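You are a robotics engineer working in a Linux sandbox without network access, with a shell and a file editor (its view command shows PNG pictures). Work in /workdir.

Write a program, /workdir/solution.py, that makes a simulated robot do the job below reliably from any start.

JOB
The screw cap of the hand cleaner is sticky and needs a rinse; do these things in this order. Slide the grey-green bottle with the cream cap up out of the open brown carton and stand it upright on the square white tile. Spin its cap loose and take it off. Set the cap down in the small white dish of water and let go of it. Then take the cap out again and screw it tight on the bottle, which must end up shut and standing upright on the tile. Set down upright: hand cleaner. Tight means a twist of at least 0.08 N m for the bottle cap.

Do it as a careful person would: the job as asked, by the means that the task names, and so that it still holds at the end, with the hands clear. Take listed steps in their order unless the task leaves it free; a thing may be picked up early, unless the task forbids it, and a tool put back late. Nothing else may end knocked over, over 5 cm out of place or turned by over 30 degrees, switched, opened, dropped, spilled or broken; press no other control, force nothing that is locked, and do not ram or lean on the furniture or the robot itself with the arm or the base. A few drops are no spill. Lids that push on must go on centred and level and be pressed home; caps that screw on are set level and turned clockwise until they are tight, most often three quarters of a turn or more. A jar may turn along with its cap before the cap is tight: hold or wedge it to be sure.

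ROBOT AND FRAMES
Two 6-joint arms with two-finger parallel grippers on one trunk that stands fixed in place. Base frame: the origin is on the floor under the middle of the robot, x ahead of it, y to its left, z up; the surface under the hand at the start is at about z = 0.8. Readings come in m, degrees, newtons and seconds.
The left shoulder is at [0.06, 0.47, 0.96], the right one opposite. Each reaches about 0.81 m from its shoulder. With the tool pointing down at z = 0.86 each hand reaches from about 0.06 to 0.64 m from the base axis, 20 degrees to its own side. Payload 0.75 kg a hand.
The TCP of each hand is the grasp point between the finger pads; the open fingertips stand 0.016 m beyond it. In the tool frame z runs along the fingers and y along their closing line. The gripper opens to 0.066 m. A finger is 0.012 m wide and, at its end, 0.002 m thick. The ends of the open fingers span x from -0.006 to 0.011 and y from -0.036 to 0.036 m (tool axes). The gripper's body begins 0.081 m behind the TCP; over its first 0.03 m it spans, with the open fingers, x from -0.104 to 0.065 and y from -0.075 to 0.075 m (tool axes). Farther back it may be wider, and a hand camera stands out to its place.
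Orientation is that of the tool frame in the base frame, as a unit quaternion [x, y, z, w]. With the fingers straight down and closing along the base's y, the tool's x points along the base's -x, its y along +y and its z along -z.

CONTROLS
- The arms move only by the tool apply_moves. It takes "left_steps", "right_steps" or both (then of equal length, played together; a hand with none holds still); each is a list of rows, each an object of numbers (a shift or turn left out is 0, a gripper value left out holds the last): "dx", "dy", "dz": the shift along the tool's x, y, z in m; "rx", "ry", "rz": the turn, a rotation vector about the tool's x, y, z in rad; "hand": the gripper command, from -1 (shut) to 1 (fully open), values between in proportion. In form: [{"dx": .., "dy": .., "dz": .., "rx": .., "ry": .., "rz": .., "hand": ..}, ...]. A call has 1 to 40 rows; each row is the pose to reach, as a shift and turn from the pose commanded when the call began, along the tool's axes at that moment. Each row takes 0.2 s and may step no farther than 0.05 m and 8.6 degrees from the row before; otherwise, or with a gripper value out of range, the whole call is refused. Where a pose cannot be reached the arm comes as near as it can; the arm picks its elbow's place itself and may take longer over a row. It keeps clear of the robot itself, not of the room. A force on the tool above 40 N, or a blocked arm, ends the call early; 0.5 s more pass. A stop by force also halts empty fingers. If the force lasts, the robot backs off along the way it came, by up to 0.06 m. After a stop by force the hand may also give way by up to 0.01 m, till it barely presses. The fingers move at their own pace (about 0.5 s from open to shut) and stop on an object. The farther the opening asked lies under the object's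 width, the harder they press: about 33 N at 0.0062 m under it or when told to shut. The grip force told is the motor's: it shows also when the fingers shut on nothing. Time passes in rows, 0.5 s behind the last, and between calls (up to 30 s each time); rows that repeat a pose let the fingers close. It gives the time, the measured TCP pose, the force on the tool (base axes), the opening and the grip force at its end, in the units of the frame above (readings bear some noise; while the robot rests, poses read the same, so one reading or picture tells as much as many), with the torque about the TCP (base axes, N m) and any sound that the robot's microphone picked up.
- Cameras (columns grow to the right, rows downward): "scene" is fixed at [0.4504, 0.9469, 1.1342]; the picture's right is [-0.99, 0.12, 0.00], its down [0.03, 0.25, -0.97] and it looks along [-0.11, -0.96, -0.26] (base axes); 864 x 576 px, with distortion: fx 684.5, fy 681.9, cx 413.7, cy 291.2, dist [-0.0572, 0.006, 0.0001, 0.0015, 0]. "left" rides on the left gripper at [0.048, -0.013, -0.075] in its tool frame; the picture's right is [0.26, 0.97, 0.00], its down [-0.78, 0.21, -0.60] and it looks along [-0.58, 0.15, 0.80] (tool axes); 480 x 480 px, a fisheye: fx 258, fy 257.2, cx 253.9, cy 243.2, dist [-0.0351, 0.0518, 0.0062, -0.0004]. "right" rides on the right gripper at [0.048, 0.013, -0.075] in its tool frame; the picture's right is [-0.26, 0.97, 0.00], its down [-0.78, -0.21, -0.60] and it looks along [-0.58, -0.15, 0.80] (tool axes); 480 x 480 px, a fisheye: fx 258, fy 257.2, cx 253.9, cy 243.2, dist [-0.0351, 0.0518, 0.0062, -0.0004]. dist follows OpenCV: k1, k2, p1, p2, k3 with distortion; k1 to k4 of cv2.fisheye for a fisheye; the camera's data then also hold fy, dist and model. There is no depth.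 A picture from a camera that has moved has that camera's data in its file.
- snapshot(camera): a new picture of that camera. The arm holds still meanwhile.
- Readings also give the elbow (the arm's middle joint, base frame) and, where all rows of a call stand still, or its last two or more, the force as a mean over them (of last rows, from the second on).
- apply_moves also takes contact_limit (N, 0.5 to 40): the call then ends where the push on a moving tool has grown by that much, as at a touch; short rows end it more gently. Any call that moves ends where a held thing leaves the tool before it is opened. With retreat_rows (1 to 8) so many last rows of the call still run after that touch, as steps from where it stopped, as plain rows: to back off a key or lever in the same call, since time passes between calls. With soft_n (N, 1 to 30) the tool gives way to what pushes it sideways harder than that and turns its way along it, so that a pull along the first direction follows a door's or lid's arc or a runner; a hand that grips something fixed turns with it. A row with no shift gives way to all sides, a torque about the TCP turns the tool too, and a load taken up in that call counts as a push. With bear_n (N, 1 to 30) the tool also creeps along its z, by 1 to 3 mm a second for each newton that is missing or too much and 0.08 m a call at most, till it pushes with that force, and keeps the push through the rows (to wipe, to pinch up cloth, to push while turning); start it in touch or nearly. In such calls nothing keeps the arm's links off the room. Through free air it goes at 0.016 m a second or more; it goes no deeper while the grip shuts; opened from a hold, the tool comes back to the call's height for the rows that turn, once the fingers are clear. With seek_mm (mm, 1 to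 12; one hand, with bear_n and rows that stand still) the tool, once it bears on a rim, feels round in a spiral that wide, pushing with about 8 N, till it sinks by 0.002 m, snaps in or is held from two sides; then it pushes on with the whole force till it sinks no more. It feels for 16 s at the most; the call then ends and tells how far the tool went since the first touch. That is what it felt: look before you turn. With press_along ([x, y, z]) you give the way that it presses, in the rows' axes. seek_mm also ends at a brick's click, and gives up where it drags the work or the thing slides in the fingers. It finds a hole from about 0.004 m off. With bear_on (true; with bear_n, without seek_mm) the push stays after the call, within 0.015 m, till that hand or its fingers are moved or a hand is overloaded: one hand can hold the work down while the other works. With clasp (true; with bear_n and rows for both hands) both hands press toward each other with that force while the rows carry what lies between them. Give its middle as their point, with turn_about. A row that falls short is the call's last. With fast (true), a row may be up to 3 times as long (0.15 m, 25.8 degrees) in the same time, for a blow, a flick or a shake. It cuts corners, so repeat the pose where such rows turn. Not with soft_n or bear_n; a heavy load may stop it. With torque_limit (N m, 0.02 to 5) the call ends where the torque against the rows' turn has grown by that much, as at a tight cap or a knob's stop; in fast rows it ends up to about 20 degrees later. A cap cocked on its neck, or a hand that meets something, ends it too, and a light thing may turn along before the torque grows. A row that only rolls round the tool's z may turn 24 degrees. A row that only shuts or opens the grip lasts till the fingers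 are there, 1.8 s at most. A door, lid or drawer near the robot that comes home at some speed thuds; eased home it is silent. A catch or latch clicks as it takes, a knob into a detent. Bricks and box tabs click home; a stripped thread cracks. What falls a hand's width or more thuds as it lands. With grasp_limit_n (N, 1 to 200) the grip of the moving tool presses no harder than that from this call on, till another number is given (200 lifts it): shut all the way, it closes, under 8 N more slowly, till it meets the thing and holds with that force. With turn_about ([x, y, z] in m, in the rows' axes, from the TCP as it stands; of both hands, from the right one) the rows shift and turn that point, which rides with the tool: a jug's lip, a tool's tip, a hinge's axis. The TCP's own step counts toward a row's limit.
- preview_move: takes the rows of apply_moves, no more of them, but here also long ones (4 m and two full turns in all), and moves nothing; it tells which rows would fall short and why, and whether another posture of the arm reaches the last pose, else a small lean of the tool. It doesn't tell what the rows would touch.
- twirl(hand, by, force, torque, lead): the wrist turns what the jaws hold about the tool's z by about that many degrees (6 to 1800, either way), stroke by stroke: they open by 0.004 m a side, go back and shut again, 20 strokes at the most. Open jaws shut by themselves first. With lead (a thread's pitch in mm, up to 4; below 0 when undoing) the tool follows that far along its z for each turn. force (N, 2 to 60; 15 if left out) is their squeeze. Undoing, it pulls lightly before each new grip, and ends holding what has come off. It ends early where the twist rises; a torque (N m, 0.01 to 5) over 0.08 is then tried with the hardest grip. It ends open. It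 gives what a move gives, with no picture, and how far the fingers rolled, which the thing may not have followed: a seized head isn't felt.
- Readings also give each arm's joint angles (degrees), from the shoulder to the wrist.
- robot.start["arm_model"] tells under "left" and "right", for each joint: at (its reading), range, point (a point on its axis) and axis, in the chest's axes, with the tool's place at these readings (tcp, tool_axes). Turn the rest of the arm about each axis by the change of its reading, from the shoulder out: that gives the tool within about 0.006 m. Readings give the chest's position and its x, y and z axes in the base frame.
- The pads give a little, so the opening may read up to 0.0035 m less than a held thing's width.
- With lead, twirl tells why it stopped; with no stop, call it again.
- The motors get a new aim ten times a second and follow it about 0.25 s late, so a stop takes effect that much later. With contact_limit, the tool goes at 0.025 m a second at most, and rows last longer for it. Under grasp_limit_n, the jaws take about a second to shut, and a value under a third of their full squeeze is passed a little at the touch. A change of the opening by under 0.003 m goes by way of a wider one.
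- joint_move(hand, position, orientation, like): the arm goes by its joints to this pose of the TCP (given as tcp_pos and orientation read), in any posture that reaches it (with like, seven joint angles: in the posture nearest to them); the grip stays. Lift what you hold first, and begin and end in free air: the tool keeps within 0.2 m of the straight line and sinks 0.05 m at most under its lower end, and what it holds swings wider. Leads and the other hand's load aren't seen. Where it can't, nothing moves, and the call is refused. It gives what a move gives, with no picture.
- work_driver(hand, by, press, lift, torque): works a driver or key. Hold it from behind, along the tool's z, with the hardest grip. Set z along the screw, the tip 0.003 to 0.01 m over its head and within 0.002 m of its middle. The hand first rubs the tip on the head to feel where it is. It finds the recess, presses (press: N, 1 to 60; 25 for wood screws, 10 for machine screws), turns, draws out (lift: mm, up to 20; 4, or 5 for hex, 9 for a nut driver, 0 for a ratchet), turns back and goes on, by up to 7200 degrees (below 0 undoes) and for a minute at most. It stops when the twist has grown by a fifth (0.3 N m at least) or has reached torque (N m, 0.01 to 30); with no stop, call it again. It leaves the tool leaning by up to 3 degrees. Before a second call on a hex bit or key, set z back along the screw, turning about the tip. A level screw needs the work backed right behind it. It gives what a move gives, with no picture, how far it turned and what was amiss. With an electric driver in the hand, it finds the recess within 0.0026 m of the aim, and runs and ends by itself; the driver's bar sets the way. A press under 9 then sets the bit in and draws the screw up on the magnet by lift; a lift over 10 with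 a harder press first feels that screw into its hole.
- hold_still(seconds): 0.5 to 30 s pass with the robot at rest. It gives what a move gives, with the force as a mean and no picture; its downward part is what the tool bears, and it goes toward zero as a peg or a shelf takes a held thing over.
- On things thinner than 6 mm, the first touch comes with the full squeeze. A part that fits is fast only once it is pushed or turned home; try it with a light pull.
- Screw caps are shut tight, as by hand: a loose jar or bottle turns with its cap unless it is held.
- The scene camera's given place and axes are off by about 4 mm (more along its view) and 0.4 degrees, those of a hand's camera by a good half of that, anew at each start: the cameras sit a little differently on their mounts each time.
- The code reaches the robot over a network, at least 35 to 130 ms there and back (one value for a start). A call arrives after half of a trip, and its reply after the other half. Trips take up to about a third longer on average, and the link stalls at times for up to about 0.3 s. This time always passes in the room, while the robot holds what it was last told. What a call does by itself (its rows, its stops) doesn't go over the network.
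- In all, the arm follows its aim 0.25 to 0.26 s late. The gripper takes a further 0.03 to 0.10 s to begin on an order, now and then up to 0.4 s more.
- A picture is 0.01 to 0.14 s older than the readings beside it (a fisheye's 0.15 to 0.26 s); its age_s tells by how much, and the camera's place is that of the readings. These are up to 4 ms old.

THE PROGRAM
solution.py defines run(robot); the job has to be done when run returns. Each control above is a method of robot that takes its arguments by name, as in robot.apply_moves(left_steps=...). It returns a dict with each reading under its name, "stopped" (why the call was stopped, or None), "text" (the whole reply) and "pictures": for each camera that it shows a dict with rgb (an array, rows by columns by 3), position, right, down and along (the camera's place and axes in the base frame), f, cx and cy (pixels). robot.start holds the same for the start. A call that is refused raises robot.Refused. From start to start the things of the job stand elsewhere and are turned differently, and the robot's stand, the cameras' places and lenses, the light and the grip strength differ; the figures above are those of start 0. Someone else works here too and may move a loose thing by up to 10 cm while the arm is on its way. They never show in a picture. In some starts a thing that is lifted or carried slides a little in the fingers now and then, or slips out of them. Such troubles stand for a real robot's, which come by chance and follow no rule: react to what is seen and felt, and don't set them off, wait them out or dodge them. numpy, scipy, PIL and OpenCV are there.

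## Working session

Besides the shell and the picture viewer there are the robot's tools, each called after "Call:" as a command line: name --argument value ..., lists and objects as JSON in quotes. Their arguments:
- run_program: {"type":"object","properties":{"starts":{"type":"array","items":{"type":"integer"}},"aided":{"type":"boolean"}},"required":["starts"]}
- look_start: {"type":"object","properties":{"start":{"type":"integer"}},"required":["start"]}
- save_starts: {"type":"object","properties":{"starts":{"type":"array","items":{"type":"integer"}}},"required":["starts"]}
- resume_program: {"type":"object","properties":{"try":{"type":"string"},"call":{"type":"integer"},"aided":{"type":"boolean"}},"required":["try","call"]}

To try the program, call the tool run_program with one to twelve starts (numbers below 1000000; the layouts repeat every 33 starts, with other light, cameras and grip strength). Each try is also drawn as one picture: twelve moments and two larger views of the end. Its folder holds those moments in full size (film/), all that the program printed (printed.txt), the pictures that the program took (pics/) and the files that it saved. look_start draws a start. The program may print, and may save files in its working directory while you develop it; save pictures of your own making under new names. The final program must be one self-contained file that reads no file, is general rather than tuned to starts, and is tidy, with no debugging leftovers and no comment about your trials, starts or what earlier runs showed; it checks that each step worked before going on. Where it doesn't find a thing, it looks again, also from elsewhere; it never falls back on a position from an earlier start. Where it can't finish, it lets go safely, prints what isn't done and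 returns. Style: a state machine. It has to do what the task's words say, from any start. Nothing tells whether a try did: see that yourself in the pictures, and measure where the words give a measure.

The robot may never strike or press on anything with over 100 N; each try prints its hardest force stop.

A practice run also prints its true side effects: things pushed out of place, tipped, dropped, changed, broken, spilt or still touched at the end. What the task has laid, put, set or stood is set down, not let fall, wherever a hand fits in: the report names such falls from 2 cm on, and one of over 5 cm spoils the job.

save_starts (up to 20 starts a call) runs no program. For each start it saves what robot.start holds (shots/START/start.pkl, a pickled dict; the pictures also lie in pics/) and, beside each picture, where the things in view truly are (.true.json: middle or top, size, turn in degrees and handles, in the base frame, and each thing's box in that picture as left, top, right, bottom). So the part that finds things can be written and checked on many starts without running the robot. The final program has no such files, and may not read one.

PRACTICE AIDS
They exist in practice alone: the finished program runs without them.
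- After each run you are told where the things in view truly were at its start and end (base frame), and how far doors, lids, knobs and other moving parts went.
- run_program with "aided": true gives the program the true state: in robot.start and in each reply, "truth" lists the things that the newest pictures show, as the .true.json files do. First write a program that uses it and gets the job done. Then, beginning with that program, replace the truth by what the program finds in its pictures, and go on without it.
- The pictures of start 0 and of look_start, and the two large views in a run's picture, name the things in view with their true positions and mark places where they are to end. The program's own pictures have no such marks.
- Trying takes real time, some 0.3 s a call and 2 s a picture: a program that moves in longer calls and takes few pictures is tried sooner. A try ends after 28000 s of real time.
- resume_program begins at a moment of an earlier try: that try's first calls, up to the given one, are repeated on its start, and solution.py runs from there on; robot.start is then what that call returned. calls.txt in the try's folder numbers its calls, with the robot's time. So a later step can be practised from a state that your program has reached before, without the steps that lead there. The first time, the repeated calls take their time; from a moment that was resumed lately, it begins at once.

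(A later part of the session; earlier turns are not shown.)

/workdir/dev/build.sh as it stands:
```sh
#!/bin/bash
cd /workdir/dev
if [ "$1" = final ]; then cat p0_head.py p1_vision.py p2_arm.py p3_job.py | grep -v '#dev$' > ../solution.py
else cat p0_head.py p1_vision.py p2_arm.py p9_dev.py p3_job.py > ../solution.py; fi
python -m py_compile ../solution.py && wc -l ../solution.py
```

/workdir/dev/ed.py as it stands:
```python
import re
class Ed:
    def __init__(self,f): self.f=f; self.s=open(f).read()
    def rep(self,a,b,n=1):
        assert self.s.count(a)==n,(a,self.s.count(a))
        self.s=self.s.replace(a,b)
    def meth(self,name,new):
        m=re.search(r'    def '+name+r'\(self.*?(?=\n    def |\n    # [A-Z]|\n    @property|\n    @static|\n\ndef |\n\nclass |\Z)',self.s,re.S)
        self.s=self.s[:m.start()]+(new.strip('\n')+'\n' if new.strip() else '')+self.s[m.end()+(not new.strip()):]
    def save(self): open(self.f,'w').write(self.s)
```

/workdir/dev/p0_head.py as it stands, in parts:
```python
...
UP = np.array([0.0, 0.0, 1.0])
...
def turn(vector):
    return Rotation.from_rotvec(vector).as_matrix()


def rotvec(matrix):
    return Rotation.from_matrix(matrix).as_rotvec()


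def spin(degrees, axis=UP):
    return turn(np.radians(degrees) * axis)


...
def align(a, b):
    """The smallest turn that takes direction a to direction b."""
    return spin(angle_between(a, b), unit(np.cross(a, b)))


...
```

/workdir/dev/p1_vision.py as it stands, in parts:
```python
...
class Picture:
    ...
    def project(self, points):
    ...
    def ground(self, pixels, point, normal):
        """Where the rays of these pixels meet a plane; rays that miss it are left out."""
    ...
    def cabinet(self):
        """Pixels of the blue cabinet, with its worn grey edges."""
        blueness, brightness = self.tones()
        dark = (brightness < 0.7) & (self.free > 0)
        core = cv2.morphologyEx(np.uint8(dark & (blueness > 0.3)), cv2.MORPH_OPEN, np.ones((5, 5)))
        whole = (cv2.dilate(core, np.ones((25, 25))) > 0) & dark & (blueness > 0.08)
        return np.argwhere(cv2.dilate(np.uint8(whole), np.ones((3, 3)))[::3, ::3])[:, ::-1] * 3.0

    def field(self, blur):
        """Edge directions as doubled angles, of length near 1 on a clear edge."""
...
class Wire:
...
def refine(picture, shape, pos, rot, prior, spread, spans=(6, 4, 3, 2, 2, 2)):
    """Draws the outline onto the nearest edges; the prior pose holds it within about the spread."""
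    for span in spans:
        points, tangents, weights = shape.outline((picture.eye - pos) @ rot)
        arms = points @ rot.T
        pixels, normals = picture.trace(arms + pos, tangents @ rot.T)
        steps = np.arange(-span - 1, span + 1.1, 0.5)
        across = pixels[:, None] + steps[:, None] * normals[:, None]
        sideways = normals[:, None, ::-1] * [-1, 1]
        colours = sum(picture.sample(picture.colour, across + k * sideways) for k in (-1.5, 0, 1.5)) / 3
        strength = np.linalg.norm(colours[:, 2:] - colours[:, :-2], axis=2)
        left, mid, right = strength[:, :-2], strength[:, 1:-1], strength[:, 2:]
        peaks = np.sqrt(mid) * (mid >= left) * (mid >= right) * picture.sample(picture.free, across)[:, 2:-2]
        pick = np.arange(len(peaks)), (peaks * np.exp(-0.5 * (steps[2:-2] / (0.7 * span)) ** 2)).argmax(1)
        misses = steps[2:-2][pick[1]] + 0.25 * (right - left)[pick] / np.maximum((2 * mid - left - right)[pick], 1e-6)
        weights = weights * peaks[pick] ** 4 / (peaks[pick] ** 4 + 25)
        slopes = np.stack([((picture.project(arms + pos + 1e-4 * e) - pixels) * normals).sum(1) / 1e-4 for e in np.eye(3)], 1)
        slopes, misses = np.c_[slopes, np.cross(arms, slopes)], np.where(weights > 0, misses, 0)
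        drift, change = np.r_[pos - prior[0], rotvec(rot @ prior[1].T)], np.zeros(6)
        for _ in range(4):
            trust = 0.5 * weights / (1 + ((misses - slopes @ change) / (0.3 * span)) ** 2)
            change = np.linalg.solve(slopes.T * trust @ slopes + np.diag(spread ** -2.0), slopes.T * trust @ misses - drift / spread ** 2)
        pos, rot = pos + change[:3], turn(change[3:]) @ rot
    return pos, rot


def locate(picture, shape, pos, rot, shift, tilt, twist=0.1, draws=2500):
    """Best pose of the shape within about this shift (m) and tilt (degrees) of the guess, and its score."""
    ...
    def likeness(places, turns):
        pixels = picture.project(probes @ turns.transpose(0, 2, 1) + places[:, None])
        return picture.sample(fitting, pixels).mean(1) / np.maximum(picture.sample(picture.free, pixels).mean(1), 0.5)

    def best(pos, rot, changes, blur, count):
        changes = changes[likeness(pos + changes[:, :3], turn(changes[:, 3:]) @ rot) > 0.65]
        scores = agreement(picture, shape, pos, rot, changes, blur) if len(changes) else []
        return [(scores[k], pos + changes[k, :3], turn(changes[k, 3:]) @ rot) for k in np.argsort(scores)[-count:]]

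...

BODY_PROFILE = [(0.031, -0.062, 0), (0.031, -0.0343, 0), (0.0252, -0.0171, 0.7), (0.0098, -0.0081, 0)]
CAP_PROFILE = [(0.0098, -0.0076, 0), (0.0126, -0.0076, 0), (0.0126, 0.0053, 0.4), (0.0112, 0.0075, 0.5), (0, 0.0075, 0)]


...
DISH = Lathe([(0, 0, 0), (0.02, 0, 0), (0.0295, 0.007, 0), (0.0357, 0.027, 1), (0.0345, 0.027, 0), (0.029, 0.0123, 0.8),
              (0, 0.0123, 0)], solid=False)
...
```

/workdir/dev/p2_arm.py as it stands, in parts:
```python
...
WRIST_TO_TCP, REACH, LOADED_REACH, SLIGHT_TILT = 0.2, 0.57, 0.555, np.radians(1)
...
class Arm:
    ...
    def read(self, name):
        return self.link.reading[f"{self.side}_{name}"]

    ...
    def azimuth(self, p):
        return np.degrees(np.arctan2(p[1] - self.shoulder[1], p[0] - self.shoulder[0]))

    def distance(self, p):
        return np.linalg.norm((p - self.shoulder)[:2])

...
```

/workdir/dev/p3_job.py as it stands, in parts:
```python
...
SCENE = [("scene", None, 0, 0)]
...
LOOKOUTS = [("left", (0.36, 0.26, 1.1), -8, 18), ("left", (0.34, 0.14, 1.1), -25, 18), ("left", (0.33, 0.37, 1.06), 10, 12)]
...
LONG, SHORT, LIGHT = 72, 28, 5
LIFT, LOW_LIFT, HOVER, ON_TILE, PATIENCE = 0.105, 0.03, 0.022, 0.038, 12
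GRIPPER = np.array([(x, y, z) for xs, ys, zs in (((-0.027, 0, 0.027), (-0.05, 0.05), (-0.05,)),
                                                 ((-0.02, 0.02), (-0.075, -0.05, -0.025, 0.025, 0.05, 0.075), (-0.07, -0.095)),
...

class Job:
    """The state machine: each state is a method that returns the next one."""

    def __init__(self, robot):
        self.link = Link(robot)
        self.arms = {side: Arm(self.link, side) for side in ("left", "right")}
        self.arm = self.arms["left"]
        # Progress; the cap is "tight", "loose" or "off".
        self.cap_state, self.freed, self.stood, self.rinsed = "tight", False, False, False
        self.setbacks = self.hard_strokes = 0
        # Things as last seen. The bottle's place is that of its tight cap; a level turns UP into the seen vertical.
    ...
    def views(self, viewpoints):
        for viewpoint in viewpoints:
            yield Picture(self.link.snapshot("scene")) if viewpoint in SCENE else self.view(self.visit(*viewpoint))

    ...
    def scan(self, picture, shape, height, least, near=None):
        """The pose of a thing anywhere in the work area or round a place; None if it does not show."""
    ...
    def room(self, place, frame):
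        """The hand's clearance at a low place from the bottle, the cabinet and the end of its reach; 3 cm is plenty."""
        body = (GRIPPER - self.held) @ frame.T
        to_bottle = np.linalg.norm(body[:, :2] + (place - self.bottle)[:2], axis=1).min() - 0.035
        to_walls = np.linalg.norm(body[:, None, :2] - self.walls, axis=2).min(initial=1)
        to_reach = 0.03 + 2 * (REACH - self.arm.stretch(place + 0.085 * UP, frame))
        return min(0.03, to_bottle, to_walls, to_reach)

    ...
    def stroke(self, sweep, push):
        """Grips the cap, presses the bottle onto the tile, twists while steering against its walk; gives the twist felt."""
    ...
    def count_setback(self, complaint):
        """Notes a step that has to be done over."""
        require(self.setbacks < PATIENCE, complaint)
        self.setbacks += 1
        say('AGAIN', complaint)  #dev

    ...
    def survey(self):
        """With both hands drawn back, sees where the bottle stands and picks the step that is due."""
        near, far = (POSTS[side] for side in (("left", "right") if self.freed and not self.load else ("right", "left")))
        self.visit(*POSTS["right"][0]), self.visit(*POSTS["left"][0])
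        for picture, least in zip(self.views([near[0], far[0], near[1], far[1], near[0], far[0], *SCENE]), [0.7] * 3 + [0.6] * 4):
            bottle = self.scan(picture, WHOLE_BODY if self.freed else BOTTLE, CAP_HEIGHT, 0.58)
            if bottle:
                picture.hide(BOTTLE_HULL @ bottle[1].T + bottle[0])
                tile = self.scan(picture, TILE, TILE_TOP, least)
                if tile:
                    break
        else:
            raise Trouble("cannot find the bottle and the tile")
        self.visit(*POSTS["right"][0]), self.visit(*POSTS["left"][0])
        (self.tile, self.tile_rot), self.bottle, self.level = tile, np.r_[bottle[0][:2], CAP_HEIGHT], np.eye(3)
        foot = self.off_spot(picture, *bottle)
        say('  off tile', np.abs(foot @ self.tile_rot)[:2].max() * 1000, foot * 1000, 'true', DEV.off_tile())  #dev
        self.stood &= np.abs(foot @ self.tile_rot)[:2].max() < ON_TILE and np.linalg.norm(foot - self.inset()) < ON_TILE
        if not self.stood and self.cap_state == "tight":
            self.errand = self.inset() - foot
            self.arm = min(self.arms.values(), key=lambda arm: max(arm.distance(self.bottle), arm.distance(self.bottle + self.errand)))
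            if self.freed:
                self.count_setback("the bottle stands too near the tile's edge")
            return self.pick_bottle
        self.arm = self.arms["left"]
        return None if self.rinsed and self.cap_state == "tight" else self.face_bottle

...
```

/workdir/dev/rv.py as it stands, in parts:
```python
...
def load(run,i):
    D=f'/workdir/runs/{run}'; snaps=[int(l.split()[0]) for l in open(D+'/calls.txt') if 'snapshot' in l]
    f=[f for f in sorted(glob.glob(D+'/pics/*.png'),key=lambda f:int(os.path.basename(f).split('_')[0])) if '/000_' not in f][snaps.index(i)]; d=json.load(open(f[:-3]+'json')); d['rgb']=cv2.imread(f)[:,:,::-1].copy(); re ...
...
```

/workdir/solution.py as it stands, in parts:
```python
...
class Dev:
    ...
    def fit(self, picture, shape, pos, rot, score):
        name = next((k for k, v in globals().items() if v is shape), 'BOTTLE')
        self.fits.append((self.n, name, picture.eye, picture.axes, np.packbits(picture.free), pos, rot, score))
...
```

```bash
cd /workdir/dev; awk '/== tighten/{f=1} f' ../runs/040_start51006/out.txt | grep -v "see CAP\|see BODY\|  gap\|see BOTTLE" | cut -c1-190; sed -n '/== find_dish/,/== face_bottle/p' ../runs/040_start27/out.txt | cut -c1-170;  grep -n "SETBACK" ../runs/03[7-9]_*/out.txt | cut -c1-120
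```

```text
[256] == tighten left 426.5
[263]   twisted -28 13 0.18 [14. -9. 24.] [-0.2  0.5 -0.5] [-0.4  2.9 -3.3] 15
[274]   twisted -28 14 0.26 [-16.  10.  13.] [0.8 0.4 0.1] [-0.7  0.3  0.3] 15
[278] == survey left 463.2
[280]   scan WHOLE_BODY 0.84 [553 147 916] tilt [ 3.  -0.8] hand [-131.7   49.9  354.3] B[544 149 871] y-54 t0 C[544 149 938] y34 t0
[280]   scan TILE 0.86 [578 116 792] tilt [ 2.3 -1.1] hand [-103.9   47.5  482.2] [0.576, 0.106, 0.803]
[280]   off tile 38.95 [-28.9  42.2   0. ] true 41 [-32.  43.]
[280] AGAIN the bottle stands too near the tile's edge
[280] == pick_bottle left 466.2
[283]   scan BOTTLE 0.77 [551 147 937] tilt [ 3.4 -1.7] hand [ 28.6   1.6 177.2] B[544 149 871] y-54 t0 C[544 149 938] y34 t0
[293] == lift_bottle left 489.1
[294]   lift 24.1 [-1.  -0.8  2.8] 452.21
[295]   lift 24.1 [-1.  -0.8 29.8] 457.91
[296] == stand_bottle left 492.5
[297] SETBACK the bottle slipped out of the fingers 
[299] B[573 106 871] y-45 t0 C[573 106 938] y42 t0
[299] == recover left 494.6
[302] == survey left 500.5
[304]   scan WHOLE_BODY 0.84 [576 104 920] tilt [ 2.6 -1.4] hand [-183.4   43.8  365.9] B[573 106 871] y-45 t0 C[573 106 938] y42 t0
[304]   scan TILE 0.95 [577 115 792] tilt [ 2.4 -1.2] hand [-114.7   52.6  474.1] [0.576, 0.106, 0.803]
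[304]   off tile 2.49 [-0.6 -2.4  0. ] true 3 [-3.  0.]
[304] AGAIN the bottle stands too near the tile's edge
[304] == pick_bottle left 503.3
[307]   scan BOTTLE 0.79 [580 105 937] tilt [ 3.4 -1. ] hand [ 33.2   4.1 182. ] B[573 106 871] y-45 t0 C[573 106 938] y42 t0
[319] == lift_bottle left 529.6
[320]   lift 23.8 [-1.6  0.9  0.4] 499.74
[321]   lift 23.8 [-1.4 -2.1 30.1] 507.8
[322] == stand_bottle left 532.9
[324]   down 12.0 [ 1.2 -1.6 15.4] [ 2.4 -3.5  4.1]
[325]   down 3.0 [-0.5 -0.   1.1] [ 2.9 -3.7  3.3]
[326]   down -3.0 [ 0.2 -0.3 -0.4] [ 1.9 -3.4  6.2]
[329] == survey left 544.7
[331]   scan WHOLE_BODY 0.84 [578 105 919] tilt [ 2.9 -1. ] hand [-184.1   47.6  368.8] B[573 108 871] y-35 t0 C[573 108 938] y52 t0
[331]   scan TILE 0.93 [577 115 793] tilt [ 2.2 -1.3] hand [-116.2   54.3  475.4] [0.576, 0.106, 0.803]
[331]   off tile 1.23 [-1.2  0.5  0. ] true 3 [-3.  2.]
[118] == find_dish left 207.0
[120]   scan DISH 0.93 [393 214 797] tilt [-3.7 -0.1] hand [ 61.8 -38.6 306.5] [0.412, 0.232, 0.813]
[122]   scan DISH 0.9 [402 225 797] tilt [-4.5  0.6] hand [ 29.6  16.1 225.3] [0.412, 0.232, 0.813]
[122]   room (-10, 0) 30.0 106 slant 9.28 needed 3.0
[123] == dip_cap left 216.7
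[125]   see DISH 0.94 [407 228 801] tilt [-3.7  3. ] hand [-5.7  7.2 96.3] [0.412, 0.232, 0.813]
[127]   see DISH 0.84 [408 230 802] tilt [-3.9  2.9] hand [ 7.   2.4 58.7] [0.412, 0.232, 0.813]
[130]   see DISH 0.8 [409 232 802] tilt [-3.9  3. ] hand [ 3.2  3.1 33.5] [0.412, 0.232, 0.813]
[131]   dipped [-1.2  2.8  9.6] [ 6.1 -4.7 12.9] 23.9
[134]   see CAP_TOP 0.89 [402 236 813] tilt [-3.8  3.3] hand [ 5.1 -3.1 48. ] B[548 207 871] y100 t0 C[405 238 811] y124 t0
[134] == fetch_cap left 231.5
[137]   see CAP_TOP 0.85 [402 238 813] tilt [-3.8  3.3] hand [ 6.   1.4 32.7] B[548 207 871] y100 t0 C[405 238 811] y124 t0
[139]   see CAP_TOP 0.81 [402 238 813] tilt [-3.8  3.3] hand [ 4.4 -0.7 17.8] B[548 207 871] y100 t0 C[403 237 812] y124 t4
[142]   see CAP_TOP 0.77 [398 240 813] tilt [-3.8  3.3] hand [ 3.7 -1.7 11.1] B[548 207 871] y100 t0 C[399 238 811] y128 t0
[145] == face_bottle left 248.4
../runs/037_start51004/out.txt:114:[137] SETBACK a finger stands on the cap 
../runs/037_start51004/out.txt:135:[167] SETBACK a finger stands on the cap 
../runs/037_start51006/out.txt:17:[20] SETBACK the bottle slipped out of the fingers 
../runs/037_start51006/out.txt:161:[201] SETBACK the arm was stopped 
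../runs/037_start51006/out.txt:182:[226] SETBACK the arm was stopped 
../runs/037_start51006/out.txt:203:[251] SETBACK the arm was stopped 
../runs/037_start51006/out.txt:224:[276] SETBACK the arm was stopped 
../runs/037_start51006/out.txt:245:[303] SETBACK the arm was stopped 
../runs/037_start51006/out.txt:266:[328] SETBACK the arm was stopped 
../runs/037_start51006/out.txt:329:[394] SETBACK the cap does not go onto the neck 
../runs/037_start51006/out.txt:474:[551] SETBACK the bottle stands too near the tile's edge 
../runs/038_start30/out.txt:114:[149] SETBACK the fingers missed the cap 
../runs/038_start51006/out.txt:16:[17] SETBACK the arm was stopped 
```

```bash
cd /workdir/dev; ./build.sh final; awk 'length>120{print FILENAME":"FNR": "$0}' p0_head.py p1_vision.py p2_arm.py p3_job.py | grep -v '#dev$'
```

```text
1089 ../solution.py
p1_vision.py:61:         table = (green > np.percentile(green, 60)) & (blueness < np.percentile(blueness[green > np.percentile(green, 60)], 70))
p1_vision.py:151:     return (field[..., 0] * (nx * nx - ny * ny) + field[..., 1] * 2 * nx * ny) @ weights / np.maximum(shown, shape.least * weights.sum())
p1_vision.py:170:         slopes = np.stack([((picture.project(arms + pos + 1e-4 * e) - pixels) * normals).sum(1) / 1e-4 for e in np.eye(3)], 1)
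p1_vision.py:175:             change = np.linalg.solve(slopes.T * trust @ slopes + np.diag(spread ** -2.0), slopes.T * trust @ misses - drift / spread ** 2)
p1_vision.py:187:         changes = np.vstack([best, np.repeat(best, draws // 60, 0) + random.normal(size=(draws // 60 * 24, 6)) * spread * jitter])
p1_vision.py:208:     for cell in np.stack(np.meshgrid(*(np.arange(a + 0.03, b + 0.03, 0.06) for a, b in zip(low[:2], high[:2])), low[2]), -1).reshape(-1, 3):
p1_vision.py:209:         hits += best(cell, np.eye(3), random.uniform(-1, 1, (2500, 6)) * [0.032, 0.032, 0.02, 0.04, 0.04, np.radians(twist)], 1.5, 6)
p1_vision.py:212:                 for hit in best(pos, rot, random.normal(size=(250, 6)) * size * np.array([1, 1, 1, 6, 6, twist / 3]), blur, 1)]
p1_vision.py:213:     fits = [locate(picture, shape, pos, rot, 0.006, 2, 0.1 + twist / 15, 600) for _, pos, rot in sorted(hits, key=lambda hit: -hit[0])[:4]]
p1_vision.py:214:     return max((fit for fit in fits if likeness(fit[0][None], fit[1][None]) > 0.7), key=lambda fit: fit[2], default=(None, None, 0))
p2_arm.py:101:             q = q + np.degrees(np.linalg.solve(J.T @ J + 1e-4 * np.eye(6), J.T @ np.r_[p - p0, WRIST_TO_TCP * rotvec(R @ R0.T)]))
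p2_arm.py:116:         count = int(np.clip(np.ceil(max(np.linalg.norm(shift) / step, np.degrees(np.linalg.norm(swung)) / swing)), 2, 36))
p3_job.py:7: LOOKOUTS = [("left", (0.36, 0.26, 1.1), -8, 18), ("left", (0.34, 0.14, 1.1), -25, 18), ("left", (0.33, 0.37, 1.06), 10, 12)]
p3_job.py:14:                                                  ((-0.02, 0.02), (-0.075, -0.05, -0.025, 0.025, 0.05, 0.075), (-0.07, -0.095)),
p3_job.py:105:         found = next(filter(None, (self.scan(picture, shape, height, least) for picture in self.views(LOOKOUTS + SCENE))), None)
p3_job.py:113:         walls = picture.ground(picture.cabinet(), place, found[1][:, 2] if shape is DISH else self.low_level[:, 2]) - place
p3_job.py:170:         """The most upright tool frame that reaches a grasp from above at this place; if rolled, through a whole stroke."""
p3_job.py:173:             if self.arm.stretch(cap - frame @ TOP_GRASP, frame) < np.interp(abs(roll), [0, LONG / 2], [REACH, LOADED_REACH]):
p3_job.py:181:             frames = [self.level @ tool_axes(arm.azimuth(place) + arm.sign * aside, lean) for place, aside in ((cap, 15), (goal, 25))]
p3_job.py:199:         """The tool frame, rolled so far from the arm's heading, in which the held cap is upright but for an outward tip."""
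p3_job.py:201:         return spin(self.arm.azimuth(place)) @ turn([0, -np.radians(tip), 0]) @ spin(roll) @ align(down @ self.held_axis, UP) @ down
p3_job.py:204:         """Picks a roll and a tip that leave the hand room, and the slant that it needs to reach the bottle; gives the room."""
p3_job.py:238:         """Grips the cap, presses the bottle onto the tile, twists while steering against its walk; gives the twist felt."""
p3_job.py:273:         """How far the hovering bottle is from over its place on the tile, as the idle hand or the scene camera sees it."""
p3_job.py:304:         for picture, least in zip(self.views([near[0], far[0], near[1], far[1], near[0], far[0], *SCENE]), [0.7] * 3 + [0.6] * 4):
p3_job.py:320:             self.arm = min(self.arms.values(), key=lambda arm: max(arm.distance(self.bottle), arm.distance(self.bottle + self.errand)))
p3_job.py:329:         for back, rise, shift, tilt in [(0.15, 0.03, 0, 0), (0.06, 0.005, 0.008, 2), (0.015, 0, 0.005, 1)] + [(0, 0, 0.004, 1)] * 4:
p3_job.py:603:         print("Not done: " + ", ".join(missing) + "." if missing else "The cap is rinsed and tight, and the bottle stands on the tile.")
```

```bash
cd /workdir/dev; mkdir -p bak9; cp p?_*.py bak9/; cat > e1.py <<'E'
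from ed import Ed
e=Ed('p1_vision.py')
e.rep("""        table = (green > np.percentile(green, 60)) & (blueness < np.percentile(blueness[green > np.percentile(green, 60)], 70))
""","""        bright = green > np.percentile(green, 60)
        table = bright & (blueness < np.percentile(blueness[bright], 70))
""")
e.rep("""    return (field[..., 0] * (nx * nx - ny * ny) + field[..., 1] * 2 * nx * ny) @ weights / np.maximum(shown, shape.least * weights.sum())
""","""    matches = field[..., 0] * (nx * nx - ny * ny) + field[..., 1] * 2 * nx * ny
    return matches @ weights / np.maximum(shown, shape.least * weights.sum())
""")
e.rep("""        slopes = np.stack([((picture.project(arms + pos + 1e-4 * e) - pixels) * normals).sum(1) / 1e-4 for e in np.eye(3)], 1)
""","""        nudged = picture.project(arms + pos + 1e-4 * np.eye(3)[:, None])
        slopes = ((nudged - pixels) * normals).sum(2).T / 1e-4
""")
e.rep("""            trust = 0.5 * weights / (1 + ((misses - slopes @ change) / (0.3 * span)) ** 2)
            change = np.linalg.solve(slopes.T * trust @ slopes + np.diag(spread ** -2.0), slopes.T * trust @ misses - drift / spread ** 2)
""","""            trusted = slopes.T * (0.5 * weights / (1 + ((misses - slopes @ change) / (0.3 * span)) ** 2))
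            change = np.linalg.solve(trusted @ slopes + np.diag(spread ** -2.0), trusted @ misses - drift / spread ** 2)
""")
e.rep("""        changes = np.vstack([best, np.repeat(best, draws // 60, 0) + random.normal(size=(draws // 60 * 24, 6)) * spread * jitter])
""","""        copies = np.repeat(best, draws // 60, 0)
        changes = np.vstack([best, copies + random.normal(size=copies.shape) * spread * jitter])
""")
a=e.s.index("    for cell in np.stack(np.meshgrid("); b=e.s.index("\n\nBODY_PROFILE")
e.s=e.s[:a]+"""    def leaders(count):
        return [hit[1:] for hit in sorted(hits, key=lambda hit: -hit[0])[:count]]

    coarse, fine = np.array([0.032, 0.032, 0.02, 0.04, 0.04, np.radians(twist)]), np.array([1, 1, 1, 6, 6, twist / 3])
    columns, rows = (np.arange(a + 0.03, b + 0.03, 0.06) for a, b in zip(low[:2], high[:2]))
    for cell in np.array([(x, y, low[2]) for y in rows for x in columns]):
        hits += best(cell, np.eye(3), random.uniform(-1, 1, (2500, 6)) * coarse, 1.5, 6)
    for count, size, blur in ((40, 0.004, 1.0), (12, 0.002, 0.6)):
        hits = [hit for pose in leaders(count) for hit in best(*pose, random.normal(size=(250, 6)) * size * fine, blur, 1)]
    fits = [locate(picture, shape, *pose, 0.006, 2, 0.1 + twist / 15, 600) for pose in leaders(4)]
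    fits = [fit for fit in fits if likeness(fit[0][None], fit[1][None]) > 0.7]
    return max(fits, key=lambda fit: fit[2], default=(None, None, 0))
"""+e.s[b:]
e.rep("""        hits = [hit for pose in leaders(count) for hit in best(*pose, random.normal(size=(250, 6)) * size * fine, blur, 1)]
""","""        hits = [hit for pose in leaders(count)
                for hit in best(*pose, random.normal(size=(250, 6)) * size * fine, blur, 1)]
""")
e.save()
e=Ed('p2_arm.py')
e.rep("""            q = q + np.degrees(np.linalg.solve(J.T @ J + 1e-4 * np.eye(6), J.T @ np.r_[p - p0, WRIST_TO_TCP * rotvec(R @ R0.T)]))
""","""            error = np.r_[p - p0, WRIST_TO_TCP * rotvec(R @ R0.T)]
            q = q + np.degrees(np.linalg.solve(J.T @ J + 1e-4 * np.eye(6), J.T @ error))
""")
e.rep("""        count = int(np.clip(np.ceil(max(np.linalg.norm(shift) / step, np.degrees(np.linalg.norm(swung)) / swing)), 2, 36))
""","""        length = max(np.linalg.norm(shift) / step, np.degrees(np.linalg.norm(swung)) / swing)
        count = int(np.clip(np.ceil(length), 2, 36))
""")
e.save()
e=Ed('p3_job.py')
e.rep("""("left", (0.34, 0.14, 1.1), -25, 18), ("left", (0.33, 0.37, 1.06), 10, 12)]""","""("left", (0.34, 0.14, 1.1), -25, 18),
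            ("left", (0.33, 0.37, 1.06), 10, 12)]""")
a=e.s.index("GRIPPER = np.array("); b=e.s.index("\n\nclass Job")
e.s=e.s[:a]+"""GRIPPER_BLOCKS = [((-0.027, 0, 0.027), (-0.05, 0.05), (-0.05,)),
                  ((-0.02, 0.02), (-0.075, -0.05, -0.025, 0.025, 0.05, 0.075), (-0.07, -0.095)),
                  ((0.04, 0.063), (-0.025, 0.0), (-0.07, -0.092)),
                  ((-0.06, -0.08, -0.1, -0.122), (-0.025, 0.025), (-0.09, -0.13))]
GRIPPER = np.array([(x, y, z) for xs, ys, zs in GRIPPER_BLOCKS for x in xs for y in ys for z in zs])
"""+e.s[b:]
e.rep("""        found = next(filter(None, (self.scan(picture, shape, height, least) for picture in self.views(LOOKOUTS + SCENE))), None)
""","""        sightings = (self.scan(picture, shape, height, least) for picture in self.views(LOOKOUTS + SCENE))
        found = next(filter(None, sightings), None)
""")
e.rep("""        walls = picture.ground(picture.cabinet(), place, found[1][:, 2] if shape is DISH else self.low_level[:, 2]) - place
""","""        normal = (found[1] if shape is DISH else self.low_level)[:, 2]
        walls = picture.ground(picture.cabinet(), place, normal) - place
""")
e.rep('''"""The most upright tool frame that reaches a grasp from above at this place; if rolled, through a whole stroke."""
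''','''"""The most upright tool frame that reaches the cap from above; if rolled, through a whole stroke."""
        reach = np.interp(abs(roll), [0, LONG / 2], [REACH, LOADED_REACH])
''')
e.rep("< np.interp(abs(roll), [0, LONG / 2], [REACH, LOADED_REACH]):","< reach:")
e.rep("""+ arm.sign * aside, lean) for place, aside in""","""+ arm.sign * aside, lean)
                      for place, aside in""")
e.rep('''"""The tool frame, rolled so far from the arm's heading, in which the held cap is upright but for an outward tip."""''','''"""The tool frame, rolled so far from the arm's heading, that holds the cap upright but for an outward tip."""''')
e.rep("""        return spin(self.arm.azimuth(place)) @ turn([0, -np.radians(tip), 0]) @ spin(roll) @ align(down @ self.held_axis, UP) @ down
""","""        upright = align(down @ self.held_axis, UP) @ down
        return spin(self.arm.azimuth(place)) @ turn([0, -np.radians(tip), 0]) @ spin(roll) @ upright
""")
e.rep('''"""Picks a roll and a tip that leave the hand room, and the slant that it needs to reach the bottle; gives the room."""''','''"""Picks a roll and a tip that leave the hand room and slant it enough to reach the bottle; gives the room."""''')
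e.rep('''"""Grips the cap, presses the bottle onto the tile, twists while steering against its walk; gives the twist felt."""''','''"""Grips the cap, presses the bottle down and twists, steering against its walk; gives the twist felt."""''')
e.rep('''"""How far the hovering bottle is from over its place on the tile, as the idle hand or the scene camera sees it."""''','''"""How far the hovering bottle is from its place on the tile, as the idle hand or the scene camera sees it."""''')
e.rep("""        for picture, least in zip(self.views([near[0], far[0], near[1], far[1], near[0], far[0], *SCENE]), [0.7] * 3 + [0.6] * 4):
""","""        viewpoints = [near[0], far[0], near[1], far[1], near[0], far[0], *SCENE]
        for picture, least in zip(self.views(viewpoints), [0.7] * 3 + [0.6] * 4):
""")
e.rep("""            self.arm = min(self.arms.values(), key=lambda arm: max(arm.distance(self.bottle), arm.distance(self.bottle + self.errand)))
""","""            ends = self.bottle, self.bottle + self.errand
            self.arm = min(self.arms.values(), key=lambda arm: max(map(arm.distance, ends)))
""")
e.rep("""        for back, rise, shift, tilt in [(0.15, 0.03, 0, 0), (0.06, 0.005, 0.008, 2), (0.015, 0, 0.005, 1)] + [(0, 0, 0.004, 1)] * 4:
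""","""        approach = [(0.15, 0.03, 0, 0), (0.06, 0.005, 0.008, 2), (0.015, 0, 0.005, 1)] + [(0, 0, 0.004, 1)] * 4
        for back, rise, shift, tilt in approach:
""")
e.rep("""        print("Not done: " + ", ".join(missing) + "." if missing else "The cap is rinsed and tight, and the bottle stands on the tile.")
""","""        if missing:
            print(f"Not done: {', '.join(missing)}.")
        else:
            print("The cap is rinsed and tight, and the bottle stands on the tile.")
""")
e.rep('''self.count_setback("the bottle stands too near the tile's edge")''','''self.count_setback("the bottle does not come to stand on the tile")''')
e.save()
E
python e1.py; ./build.sh final; awk 'length>120' ../solution.py; python -m pyflakes ../solution.py 2>&1 | head; cat > eq.py <<'E'
import pickle,numpy as np
def mod(d):
    g={}; exec(''.join(open(f'{d}/{f}').read() for f in ('p0_head.py','p1_vision.py')),g); return g
A,B=mod('bak9'),mod('.')
st=pickle.load(open('/workdir/shots/0/start.pkl','rb'))
for cam in ('scene','left','right'):
  for sh,h in (('BOTTLE',.937),('TILE',.806),('DISH',.8)):
    r=[g['search'](g['Picture'](st['pictures'][cam]),g[sh],(0.28,-0.28,h),(0.7,0.56)) for g in (A,B)]
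    print(cam,sh,round(r[0][2],4),round(r[1][2],4),None if r[0][0] is None else np.abs(r[0][0]-r[1][0]).max())
E
python eq.py
```

```text
1113 ../solution.py
python3.13: No module named pyflakes
scene BOTTLE 0.7401 0.7401 0.0
scene TILE 0.9834 0.9834 0.0
scene DISH 0.6575 0.6575 0.0
left BOTTLE 0.7648 0.7648 0.0
left TILE 0.694 0.694 0.0
left DISH 0.8851 0.8851 0.0
right BOTTLE 0.8218 0.8218 0.0
right TILE 0.4583 0.4583 0.0
right DISH 0.4823 0.4823 0.0
```

Call:
run_program --starts '[62000,62001,62002,62003,62004,62005,62006,62007,62008,62009,62010]'

```text
start 62000: the program ran to its end; ended at 716 s after 411 calls; force stops 0; side effects: none; picture: runs/041_start62000/film.png
truly, at the start (base frame, m): hand cleaner bottle middle [0.495, -0.062, 0.869], turned 66.0 degrees; baking tile top [0.403, 0.126, 0.805], turned -73.0 degrees; bottle cap middle [0.495, -0.062, 0.936], turned 66.0 degrees; mixing dish top [0.434, 0.319, 0.804], turned -149.0 degrees; baking tile middle [0.403, 0.126, 0.803], turned -73.0 degrees; mixing dish middle [0.434, 0.319, 0.813], turned -149.0 degrees; open carton middle [0.5, -0.07, 0.842], turned 90.0 degrees
truly, at the end (base frame, m): hand cleaner bottle middle [0.405, 0.137, 0.871], turned -147.0 degrees; baking tile top [0.404, 0.126, 0.805], turned -73.0 degrees; bottle cap middle [0.405, 0.137, 0.938], turned -56.0 degrees; mixing dish top [0.434, 0.319, 0.804], turned -149.0 degrees; mixing dish middle [0.434, 0.319, 0.813], turned -149.0 degrees; baking tile middle [0.404, 0.126, 0.803], turned -73.0 degrees; open carton middle [0.5, -0.07, 0.842], turned 90.0 degrees
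Setback: the cap does not come loose.
The cap is rinsed and tight, and the bottle stands on the tile.

start 62001: the program ran to its end; ended at 500 s after 287 calls; force stops 0; side effects: none; picture: runs/041_start62001/film.png
truly, at the start (base frame, m): hand cleaner bottle middle [0.545, -0.062, 0.869], turned 66.0 degrees; baking tile top [0.589, 0.208, 0.805], turned 28.0 degrees; bottle cap middle [0.545, -0.062, 0.936], turned 66.0 degrees; mixing dish top [0.412, 0.232, 0.804], turned 47.0 degrees; mixing dish middle [0.412, 0.232, 0.813], turned 47.0 degrees; open carton middle [0.55, -0.07, 0.842], turned 90.0 degrees; baking tile middle [0.589, 0.208, 0.803], turned 28.0 degrees
truly, at the end (base frame, m): hand cleaner bottle middle [0.59, 0.208, 0.871], turned -67.0 degrees; baking tile top [0.589, 0.208, 0.805], turned 28.0 degrees; bottle cap middle [0.59, 0.208, 0.938], turned 41.0 degrees; mixing dish top [0.413, 0.231, 0.804], turned 47.0 degrees; mixing dish middle [0.413, 0.231, 0.813], turned 47.0 degrees; open carton middle [0.55, -0.07, 0.842], turned 90.0 degrees
The cap is rinsed and tight, and the bottle stands on the tile.

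start 62002: the program ran to its end; ended at 379 s after 221 calls; force stops 0; side effects: none; picture: runs/041_start62002/film.png
truly, at the start (base frame, m): hand cleaner bottle middle [0.495, -0.062, 0.869], turned 66.0 degrees; baking tile top [0.478, 0.116, 0.805], turned 162.0 degrees; bottle cap middle [0.495, -0.062, 0.936], turned 66.0 degrees; mixing dish top [0.492, 0.285, 0.804], turned 168.0 degrees; baking tile middle [0.478, 0.116, 0.803], turned 162.0 degrees; open carton middle [0.5, -0.07, 0.842], turned 90.0 degrees; mixing dish middle [0.492, 0.285, 0.813], turned 168.0 degrees
truly, at the end (base frame, m): hand cleaner bottle middle [0.467, 0.14, 0.871], turned -8.0 degrees; baking tile top [0.478, 0.116, 0.805], turned 162.0 degrees; bottle cap middle [0.467, 0.14, 0.938], turned 50.0 degrees; mixing dish top [0.492, 0.285, 0.804], turned 168.0 degrees; mixing dish middle [0.492, 0.285, 0.813], turned 168.0 degrees; open carton middle [0.5, -0.07, 0.842], turned 90.0 degrees; baking tile middle [0.478, 0.116, 0.803], turned 162.0 degrees
The cap is rinsed and tight, and the bottle stands on the tile.

start 62003: the program ran to its end; ended at 384 s after 227 calls; force stops 0; side effects: none; picture: runs/041_start62003/film.png
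truly, at the start (base frame, m): hand cleaner bottle middle [0.495, -0.062, 0.869], turned 66.0 degrees; baking tile top [0.436, 0.123, 0.805], turned 132.0 degrees; bottle cap middle [0.495, -0.062, 0.936], turned 66.0 degrees; mixing dish top [0.474, 0.306, 0.804], turned -57.0 degrees; open carton middle [0.5, -0.07, 0.842], turned 90.0 degrees; baking tile middle [0.436, 0.123, 0.803], turned 132.0 degrees; mixing dish middle [0.474, 0.306, 0.813], turned -57.0 degrees
truly, at the end (base frame, m): hand cleaner bottle middle [0.434, 0.123, 0.871], turned -11.0 degrees; baking tile top [0.436, 0.123, 0.805], turned 132.0 degrees; bottle cap middle [0.434, 0.123, 0.938], turned 28.0 degrees; mixing dish top [0.474, 0.306, 0.804], turned -57.0 degrees; mixing dish middle [0.474, 0.306, 0.813], turned -57.0 degrees; open carton middle [0.5, -0.07, 0.842], turned 90.0 degrees; baking tile middle [0.436, 0.123, 0.803], turned 132.0 degrees
The cap is rinsed and tight, and the bottle stands on the tile.

start 62004: the program ran to its end; ended at 421 s after 239 calls; force stops 0; side effects: none; picture: runs/041_start62004/film.png
truly, at the start (base frame, m): hand cleaner bottle middle [0.545, -0.062, 0.869], turned 66.0 degrees; baking tile top [0.457, 0.126, 0.805], turned -176.0 degrees; bottle cap middle [0.545, -0.062, 0.936], turned 66.0 degrees; mixing dish top [0.553, 0.417, 0.804], turned -108.0 degrees; baking tile middle [0.457, 0.126, 0.803], turned -176.0 degrees
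truly, at the end (base frame, m): hand cleaner bottle middle [0.442, 0.153, 0.871], turned -56.0 degrees; baking tile top [0.457, 0.126, 0.805], turned -176.0 degrees; bottle cap middle [0.442, 0.153, 0.938], turned 67.0 degrees; mixing dish top [0.554, 0.415, 0.804], turned -107.0 degrees; top left small parts cabinet drawer middle [0.7, 0.43, 1.048], slid to 0.0 (shut 0.0, open 0.125); mixing dish middle [0.554, 0.415, 0.813], turned -107.0 degrees; second left small parts cabinet drawer middle [0.7, 0.43, 0.975], slid to 0.0 (shut 0.0, open 0.125); baking tile middle [0.457, 0.126, 0.803], turned -176.0 degrees
truly, parts that move: top left small parts cabinet drawer slides from 0 (shut) to 125 (open) mm: 0 at the start, 0 to 0 on the way, 0 at the end; second left small parts cabinet drawer slides from 0 (shut) to 125 (open) mm: 0 at the start, 0 to 0 on the way, 0 at the end; third left small parts cabinet drawer slides from 0 (shut) to 125 (open) mm: 0 at the start, 0 to 0 on the way, 0 at the end; bottom left small parts cabinet drawer slides from 0 (shut) to 125 (open) mm: 0 at the start, 0 to 0 on the way, 0 at the end; second second small parts cabinet drawer slides from 0 (shut) to 125 (open) mm: 0 at the start, 0 to 0 on the way, 0 at the end; third second small parts cabinet drawer slides from 0 (shut) to 125 (open) mm: 0 at the start, 0 to 0 on the way, 0 at the end; bottom second small parts cabinet drawer slides from 0 (shut) to 125 (open) mm: 0 at the start, 0 to 0 on the way, 0 at the end
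The cap is rinsed and tight, and the bottle stands on the tile.

start 62005: the program ran to its end; ended at 487 s after 280 calls; force stops 0; side effects: none; picture: runs/041_start62005/film.png
truly, at the start (base frame, m): hand cleaner bottle middle [0.495, -0.012, 0.869], turned 66.0 degrees; baking tile top [0.539, 0.207, 0.805], turned -153.0 degrees; bottle cap middle [0.495, -0.012, 0.936], turned 66.0 degrees; mixing dish top [0.363, 0.325, 0.804], turned -5.0 degrees; mixing dish middle [0.363, 0.325, 0.813], turned -5.0 degrees; baking tile middle [0.539, 0.207, 0.803], turned -153.0 degrees; open carton middle [0.5, -0.02, 0.842], turned 90.0 degrees
truly, at the end (base frame, m): hand cleaner bottle middle [0.517, 0.237, 0.871], turned -174.0 degrees; baking tile top [0.54, 0.207, 0.805], turned -153.0 degrees; bottle cap middle [0.517, 0.237, 0.938], turned -58.0 degrees; mixing dish top [0.363, 0.325, 0.804], turned -5.0 degrees; mixing dish middle [0.363, 0.325, 0.813], turned -5.0 degrees; open carton middle [0.5, -0.02, 0.842], turned 90.0 degrees; baking tile middle [0.54, 0.207, 0.803], turned -153.0 degrees
The cap is rinsed and tight, and the bottle stands on the tile.

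start 62006: the program ran to its end; ended at 455 s after 261 calls; force stops 0; side effects: none; picture: runs/041_start62006/film.png
truly, at the start (base frame, m): hand cleaner bottle middle [0.495, -0.062, 0.869], turned 66.0 degrees; baking tile top [0.458, 0.118, 0.805], turned 154.0 degrees; bottle cap middle [0.495, -0.062, 0.936], turned 66.0 degrees; mixing dish top [0.423, 0.325, 0.804], turned -100.0 degrees; mixing dish middle [0.423, 0.325, 0.813], turned -100.0 degrees; open carton middle [0.5, -0.07, 0.842], turned 90.0 degrees; baking tile middle [0.458, 0.118, 0.803], turned 154.0 degrees; top left small parts cabinet drawer middle [0.65, 0.43, 1.048], slid to 0.0 (shut 0.0, open 0.125); second left small parts cabinet drawer middle [0.65, 0.43, 0.975], slid to 0.0 (shut 0.0, open 0.125); marbled clay charm middle [0.649, 0.43, 0.96], turned 180.0 degrees; third left small parts cabinet drawer middle [0.65, 0.43, 0.902], slid to 0.0 (shut 0.0, open 0.125); marbled clay charm middle [0.649, 0.43, 0.887], turned 140.0 degrees; clay mould pack middle [0.724, -0.192, 0.824], turned -43.0 degrees
truly, at the end (base frame, m): hand cleaner bottle middle [0.452, 0.119, 0.871], turned 60.0 degrees; baking tile top [0.458, 0.118, 0.805], turned 154.0 degrees; bottle cap middle [0.452, 0.119, 0.938], turned 103.0 degrees; mixing dish top [0.423, 0.325, 0.804], turned -100.0 degrees; top left small parts cabinet drawer middle [0.65, 0.43, 1.048], slid to 0.0 (shut 0.0, open 0.125); mixing dish middle [0.423, 0.325, 0.813], turned -100.0 degrees; second left small parts cabinet drawer middle [0.65, 0.43, 0.975], slid to 0.0 (shut 0.0, open 0.125); marbled clay charm middle [0.649, 0.43, 0.96], turned 180.0 degrees; open carton middle [0.5, -0.07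, 0.842], turned 90.0 degrees; third left small parts cabinet drawer middle [0.65, 0.43, 0.902], slid to 0.0 (shut 0.0, open 0.125); marbled clay charm middle [0.649, 0.43, 0.887], turned 140.0 degrees; baking tile middle [0.458, 0.118, 0.803], turned 154.0 degrees
truly, parts that move: top left small parts cabinet drawer slides from 0 (shut) to 125 (open) mm: 0 at the start, 0 to 0 on the way, 0 at the end; second left small parts cabinet drawer slides from 0 (shut) to 125 (open) mm: 0 at the start, 0 to 0 on the way, 0 at the end; third left small parts cabinet drawer slides from 0 (shut) to 125 (open) mm: 0 at the start, 0 to 0 on the way, 0 at the end
Setback: the arm was stopped.
The cap is rinsed and tight, and the bottle stands on the tile.

start 62007: the program ran to its end; ended at 442 s after 242 calls; force stops 0; side effects: none; picture: runs/041_start62007/film.png
truly, at the start (base frame, m): hand cleaner bottle middle [0.495, -0.012, 0.869], turned 66.0 degrees; baking tile top [0.411, 0.249, 0.805], turned 98.0 degrees; bottle cap middle [0.495, -0.012, 0.936], turned 66.0 degrees; mixing dish top [0.513, 0.398, 0.804], turned -135.0 degrees; open carton middle [0.5, -0.02, 0.842], turned 90.0 degrees; baking tile middle [0.411, 0.249, 0.803], turned 98.0 degrees; mixing dish middle [0.513, 0.398, 0.813], turned -135.0 degrees; clay mould pack middle [0.724, -0.142, 0.824], turned -43.0 degrees
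truly, at the end (base frame, m): hand cleaner bottle middle [0.409, 0.259, 0.871], turned 3.0 degrees; baking tile top [0.411, 0.249, 0.805], turned 98.0 degrees; bottle cap middle [0.409, 0.259, 0.938], turned 113.0 degrees; mixing dish top [0.512, 0.399, 0.804], turned -134.0 degrees; baking tile middle [0.411, 0.249, 0.803], turned 98.0 degrees; mixing dish middle [0.512, 0.399, 0.813], turned -134.0 degrees; second left small parts cabinet drawer middle [0.65, 0.48, 0.975], slid to 0.0 (shut 0.0, open 0.125); marbled clay charm middle [0.649, 0.48, 0.96], turned 180.0 degrees; open carton middle [0.5, -0.02, 0.842], turned 90.0 degrees; third left small parts cabinet drawer middle [0.65, 0.48, 0.902], slid to 0.0 (shut 0.0, open 0.125); marbled clay charm middle [0.649, 0.48, 0.887], turned 140.0 degrees
truly, parts that move: second left small parts cabinet drawer slides from 0 (shut) to 125 (open) mm: 0 at the start, 0 to 0 on the way, 0 at the end; third left small parts cabinet drawer slides from 0 (shut) to 125 (open) mm: 0 at the start, 0 to 0 on the way, 0 at the end; bottom left small parts cabinet drawer slides from 0 (shut) to 125 (open) mm: 0 at the start, 0 to 0 on the way, 0 at the end
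The cap is rinsed and tight, and the bottle stands on the tile.

start 62008: the program ran to its end; ended at 411 s after 235 calls; force stops 0; side effects: none; picture: runs/041_start62008/film.png
truly, at the start (base frame, m): hand cleaner bottle middle [0.495, -0.112, 0.869], turned 66.0 degrees; baking tile top [0.421, 0.102, 0.805], turned -132.0 degrees; bottle cap middle [0.495, -0.112, 0.936], turned 66.0 degrees; mixing dish top [0.507, 0.289, 0.804], turned -39.0 degrees; baking tile middle [0.421, 0.102, 0.803], turned -132.0 degrees; open carton middle [0.5, -0.12, 0.842], turned 90.0 degrees; mixing dish middle [0.507, 0.289, 0.813], turned -39.0 degrees
truly, at the end (base frame, m): hand cleaner bottle middle [0.419, 0.104, 0.871], turned 0.0 degrees; baking tile top [0.421, 0.102, 0.805], turned -132.0 degrees; bottle cap middle [0.419, 0.104, 0.938], turned -6.0 degrees; mixing dish top [0.507, 0.29, 0.804], turned -38.0 degrees; top left small parts cabinet drawer middle [0.65, 0.38, 1.048], slid to 0.0 (shut 0.0, open 0.125); second left small parts cabinet drawer middle [0.65, 0.38, 0.975], slid to 0.0 (shut 0.0, open 0.125); mixing dish middle [0.507, 0.29, 0.813], turned -38.0 degrees; open carton middle [0.5, -0.12, 0.842], turned 90.0 degrees; third left small parts cabinet drawer middle [0.65, 0.38, 0.902], slid to 0.0 (shut 0.0, open 0.125); baking tile middle [0.421, 0.102, 0.803], turned -132.0 degrees
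truly, parts that move: top left small parts cabinet drawer slides from 0 (shut) to 125 (open) mm: 0 at the start, 0 to 0 on the way, 0 at the end; second left small parts cabinet drawer slides from 0 (shut) to 125 (open) mm: 0 at the start, 0 to 0 on the way, 0 at the end; third left small parts cabinet drawer slides from 0 (shut) to 125 (open) mm: 0 at the start, 0 to 0 on the way, 0 at the end; bottom left small parts cabinet drawer slides from 0 (shut) to 125 (open) mm: 0 at the start, 0 to 0 on the way, 0 at the end
The cap is rinsed and tight, and the bottle stands on the tile.

start 62009: the program ran to its end; ended at 451 s after 268 calls; force stops 0; side effects: none; picture: runs/041_start62009/film.png
truly, at the start (base frame, m): hand cleaner bottle middle [0.495, -0.112, 0.869], turned 66.0 degrees; baking tile top [0.397, 0.109, 0.805], turned -142.0 degrees; bottle cap middle [0.495, -0.112, 0.936], turned 66.0 degrees; mixing dish top [0.458, 0.288, 0.804], turned -109.0 degrees; baking tile middle [0.397, 0.109, 0.803], turned -142.0 degrees; mixing dish middle [0.458, 0.288, 0.813], turned -109.0 degrees; top left small parts cabinet drawer middle [0.65, 0.38, 1.048], slid to 0.0 (shut 0.0, open 0.125); second left small parts cabinet drawer middle [0.65, 0.38, 0.975], slid to 0.0 (shut 0.0, open 0.125); marbled clay charm middle [0.649, 0.38, 0.96], turned -180.0 degrees; open carton middle [0.5, -0.12, 0.842], turned 90.0 degrees; third left small parts cabinet drawer middle [0.65, 0.38, 0.902], slid to 0.0 (shut 0.0, open 0.125); marbled clay charm middle [0.649, 0.38, 0.887], turned 140.0 degrees
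truly, at the end (base frame, m): hand cleaner bottle middle [0.371, 0.119, 0.871], turned -125.0 degrees; baking tile top [0.397, 0.109, 0.805], turned -142.0 degrees; bottle cap middle [0.371, 0.119, 0.938], turned -39.0 degrees; mixing dish top [0.457, 0.287, 0.804], turned -107.0 degrees; top left small parts cabinet drawer middle [0.65, 0.38, 1.048], slid to 0.0 (shut 0.0, open 0.125); mixing dish middle [0.457, 0.287, 0.813], turned -107.0 degrees; second left small parts cabinet drawer middle [0.65, 0.38, 0.975], slid to 0.0 (shut 0.0, open 0.125); marbled clay charm middle [0.649, 0.38, 0.96], turned -180.0 degrees; third left small parts cabinet drawer middle [0.65, 0.38, 0.902], slid to 0.0 (shut 0.0, open 0.125); open carton middle [0.5, -0.12, 0.842], turned 90.0 degrees; marbled clay charm middle [0.649, 0.38, 0.887], turned 140.0 degrees; baking tile middle [0.397, 0.109, 0.803], turned -142.0 degrees
truly, parts that move: top left small parts cabinet drawer slides from 0 (shut) to 125 (open) mm: 0 at the start, 0 to 0 on the way, 0 at the end; second left small parts cabinet drawer slides from 0 (shut) to 125 (open) mm: 0 at the start, 0 to 0 on the way, 0 at the end; third left small parts cabinet drawer slides from 0 (shut) to 125 (open) mm: 0 at the start, 0 to 0 on the way, 0 at the end; bottom left small parts cabinet drawer slides from 0 (shut) to 125 (open) mm: 0 at the start, 0 to 0 on the way, 0 at the end
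The cap is rinsed and tight, and the bottle stands on the tile.

start 62010: the program ran to its end; ended at 457 s after 269 calls; force stops 0; side effects: none; picture: runs/041_start62010/film.png
truly, at the start (base frame, m): hand cleaner bottle middle [0.495, -0.012, 0.869], turned 66.0 degrees; baking tile top [0.386, 0.167, 0.805], turned -9.0 degrees; bottle cap middle [0.495, -0.012, 0.936], turned 66.0 degrees; mixing dish top [0.435, 0.325, 0.804], turned -28.0 degrees; open carton middle [0.5, -0.02, 0.842], turned 90.0 degrees; baking tile middle [0.386, 0.167, 0.803], turned -9.0 degrees; mixing dish middle [0.435, 0.325, 0.813], turned -28.0 degrees; clay mould pack middle [0.724, -0.141, 0.824], turned -43.0 degrees
truly, at the end (base frame, m): hand cleaner bottle middle [0.385, 0.162, 0.871], turned -26.0 degrees; baking tile top [0.386, 0.167, 0.805], turned -9.0 degrees; bottle cap middle [0.385, 0.162, 0.938], turned 95.0 degrees; mixing dish top [0.435, 0.325, 0.804], turned -28.0 degrees; mixing dish middle [0.435, 0.325, 0.813], turned -28.0 degrees; baking tile middle [0.386, 0.167, 0.803], turned -9.0 degrees; open carton middle [0.5, -0.02, 0.842], turned 90.0 degrees
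The cap is rinsed and tight, and the bottle stands on the tile.
```

```bash
cp /workdir/solution.py /workdir/dev/final_v9.py; ls /workdir/runs | tail -3
```

```text
041_start62008
041_start62009
041_start62010
```

```bash
cd /workdir/dev; grep -i -n "stop\|block" ../runs/041_start62006/calls.txt | head -5 | cut -c1-250; head -30 ../runs/041_start62006/calls.txt | cut -c1-100 | tail -18; ./build.sh
```

```text
13 29.3 s apply_moves
14 31.1 s apply_moves
15 32.5 s apply_moves
16 33.9 s apply_moves
17 34.0 s snapshot
18 35.7 s apply_moves
19 37.3 s apply_moves
20 40.3 s apply_moves
21 42.3 s apply_moves
22 46.7 s apply_moves
23 46.8 s snapshot
24 55.7 s apply_moves
25 57.5 s apply_moves
26 57.6 s snapshot
27 61.5 s apply_moves
28 63.3 s apply_moves
29 63.4 s snapshot
30 65.6 s apply_moves
1172 ../solution.py
```

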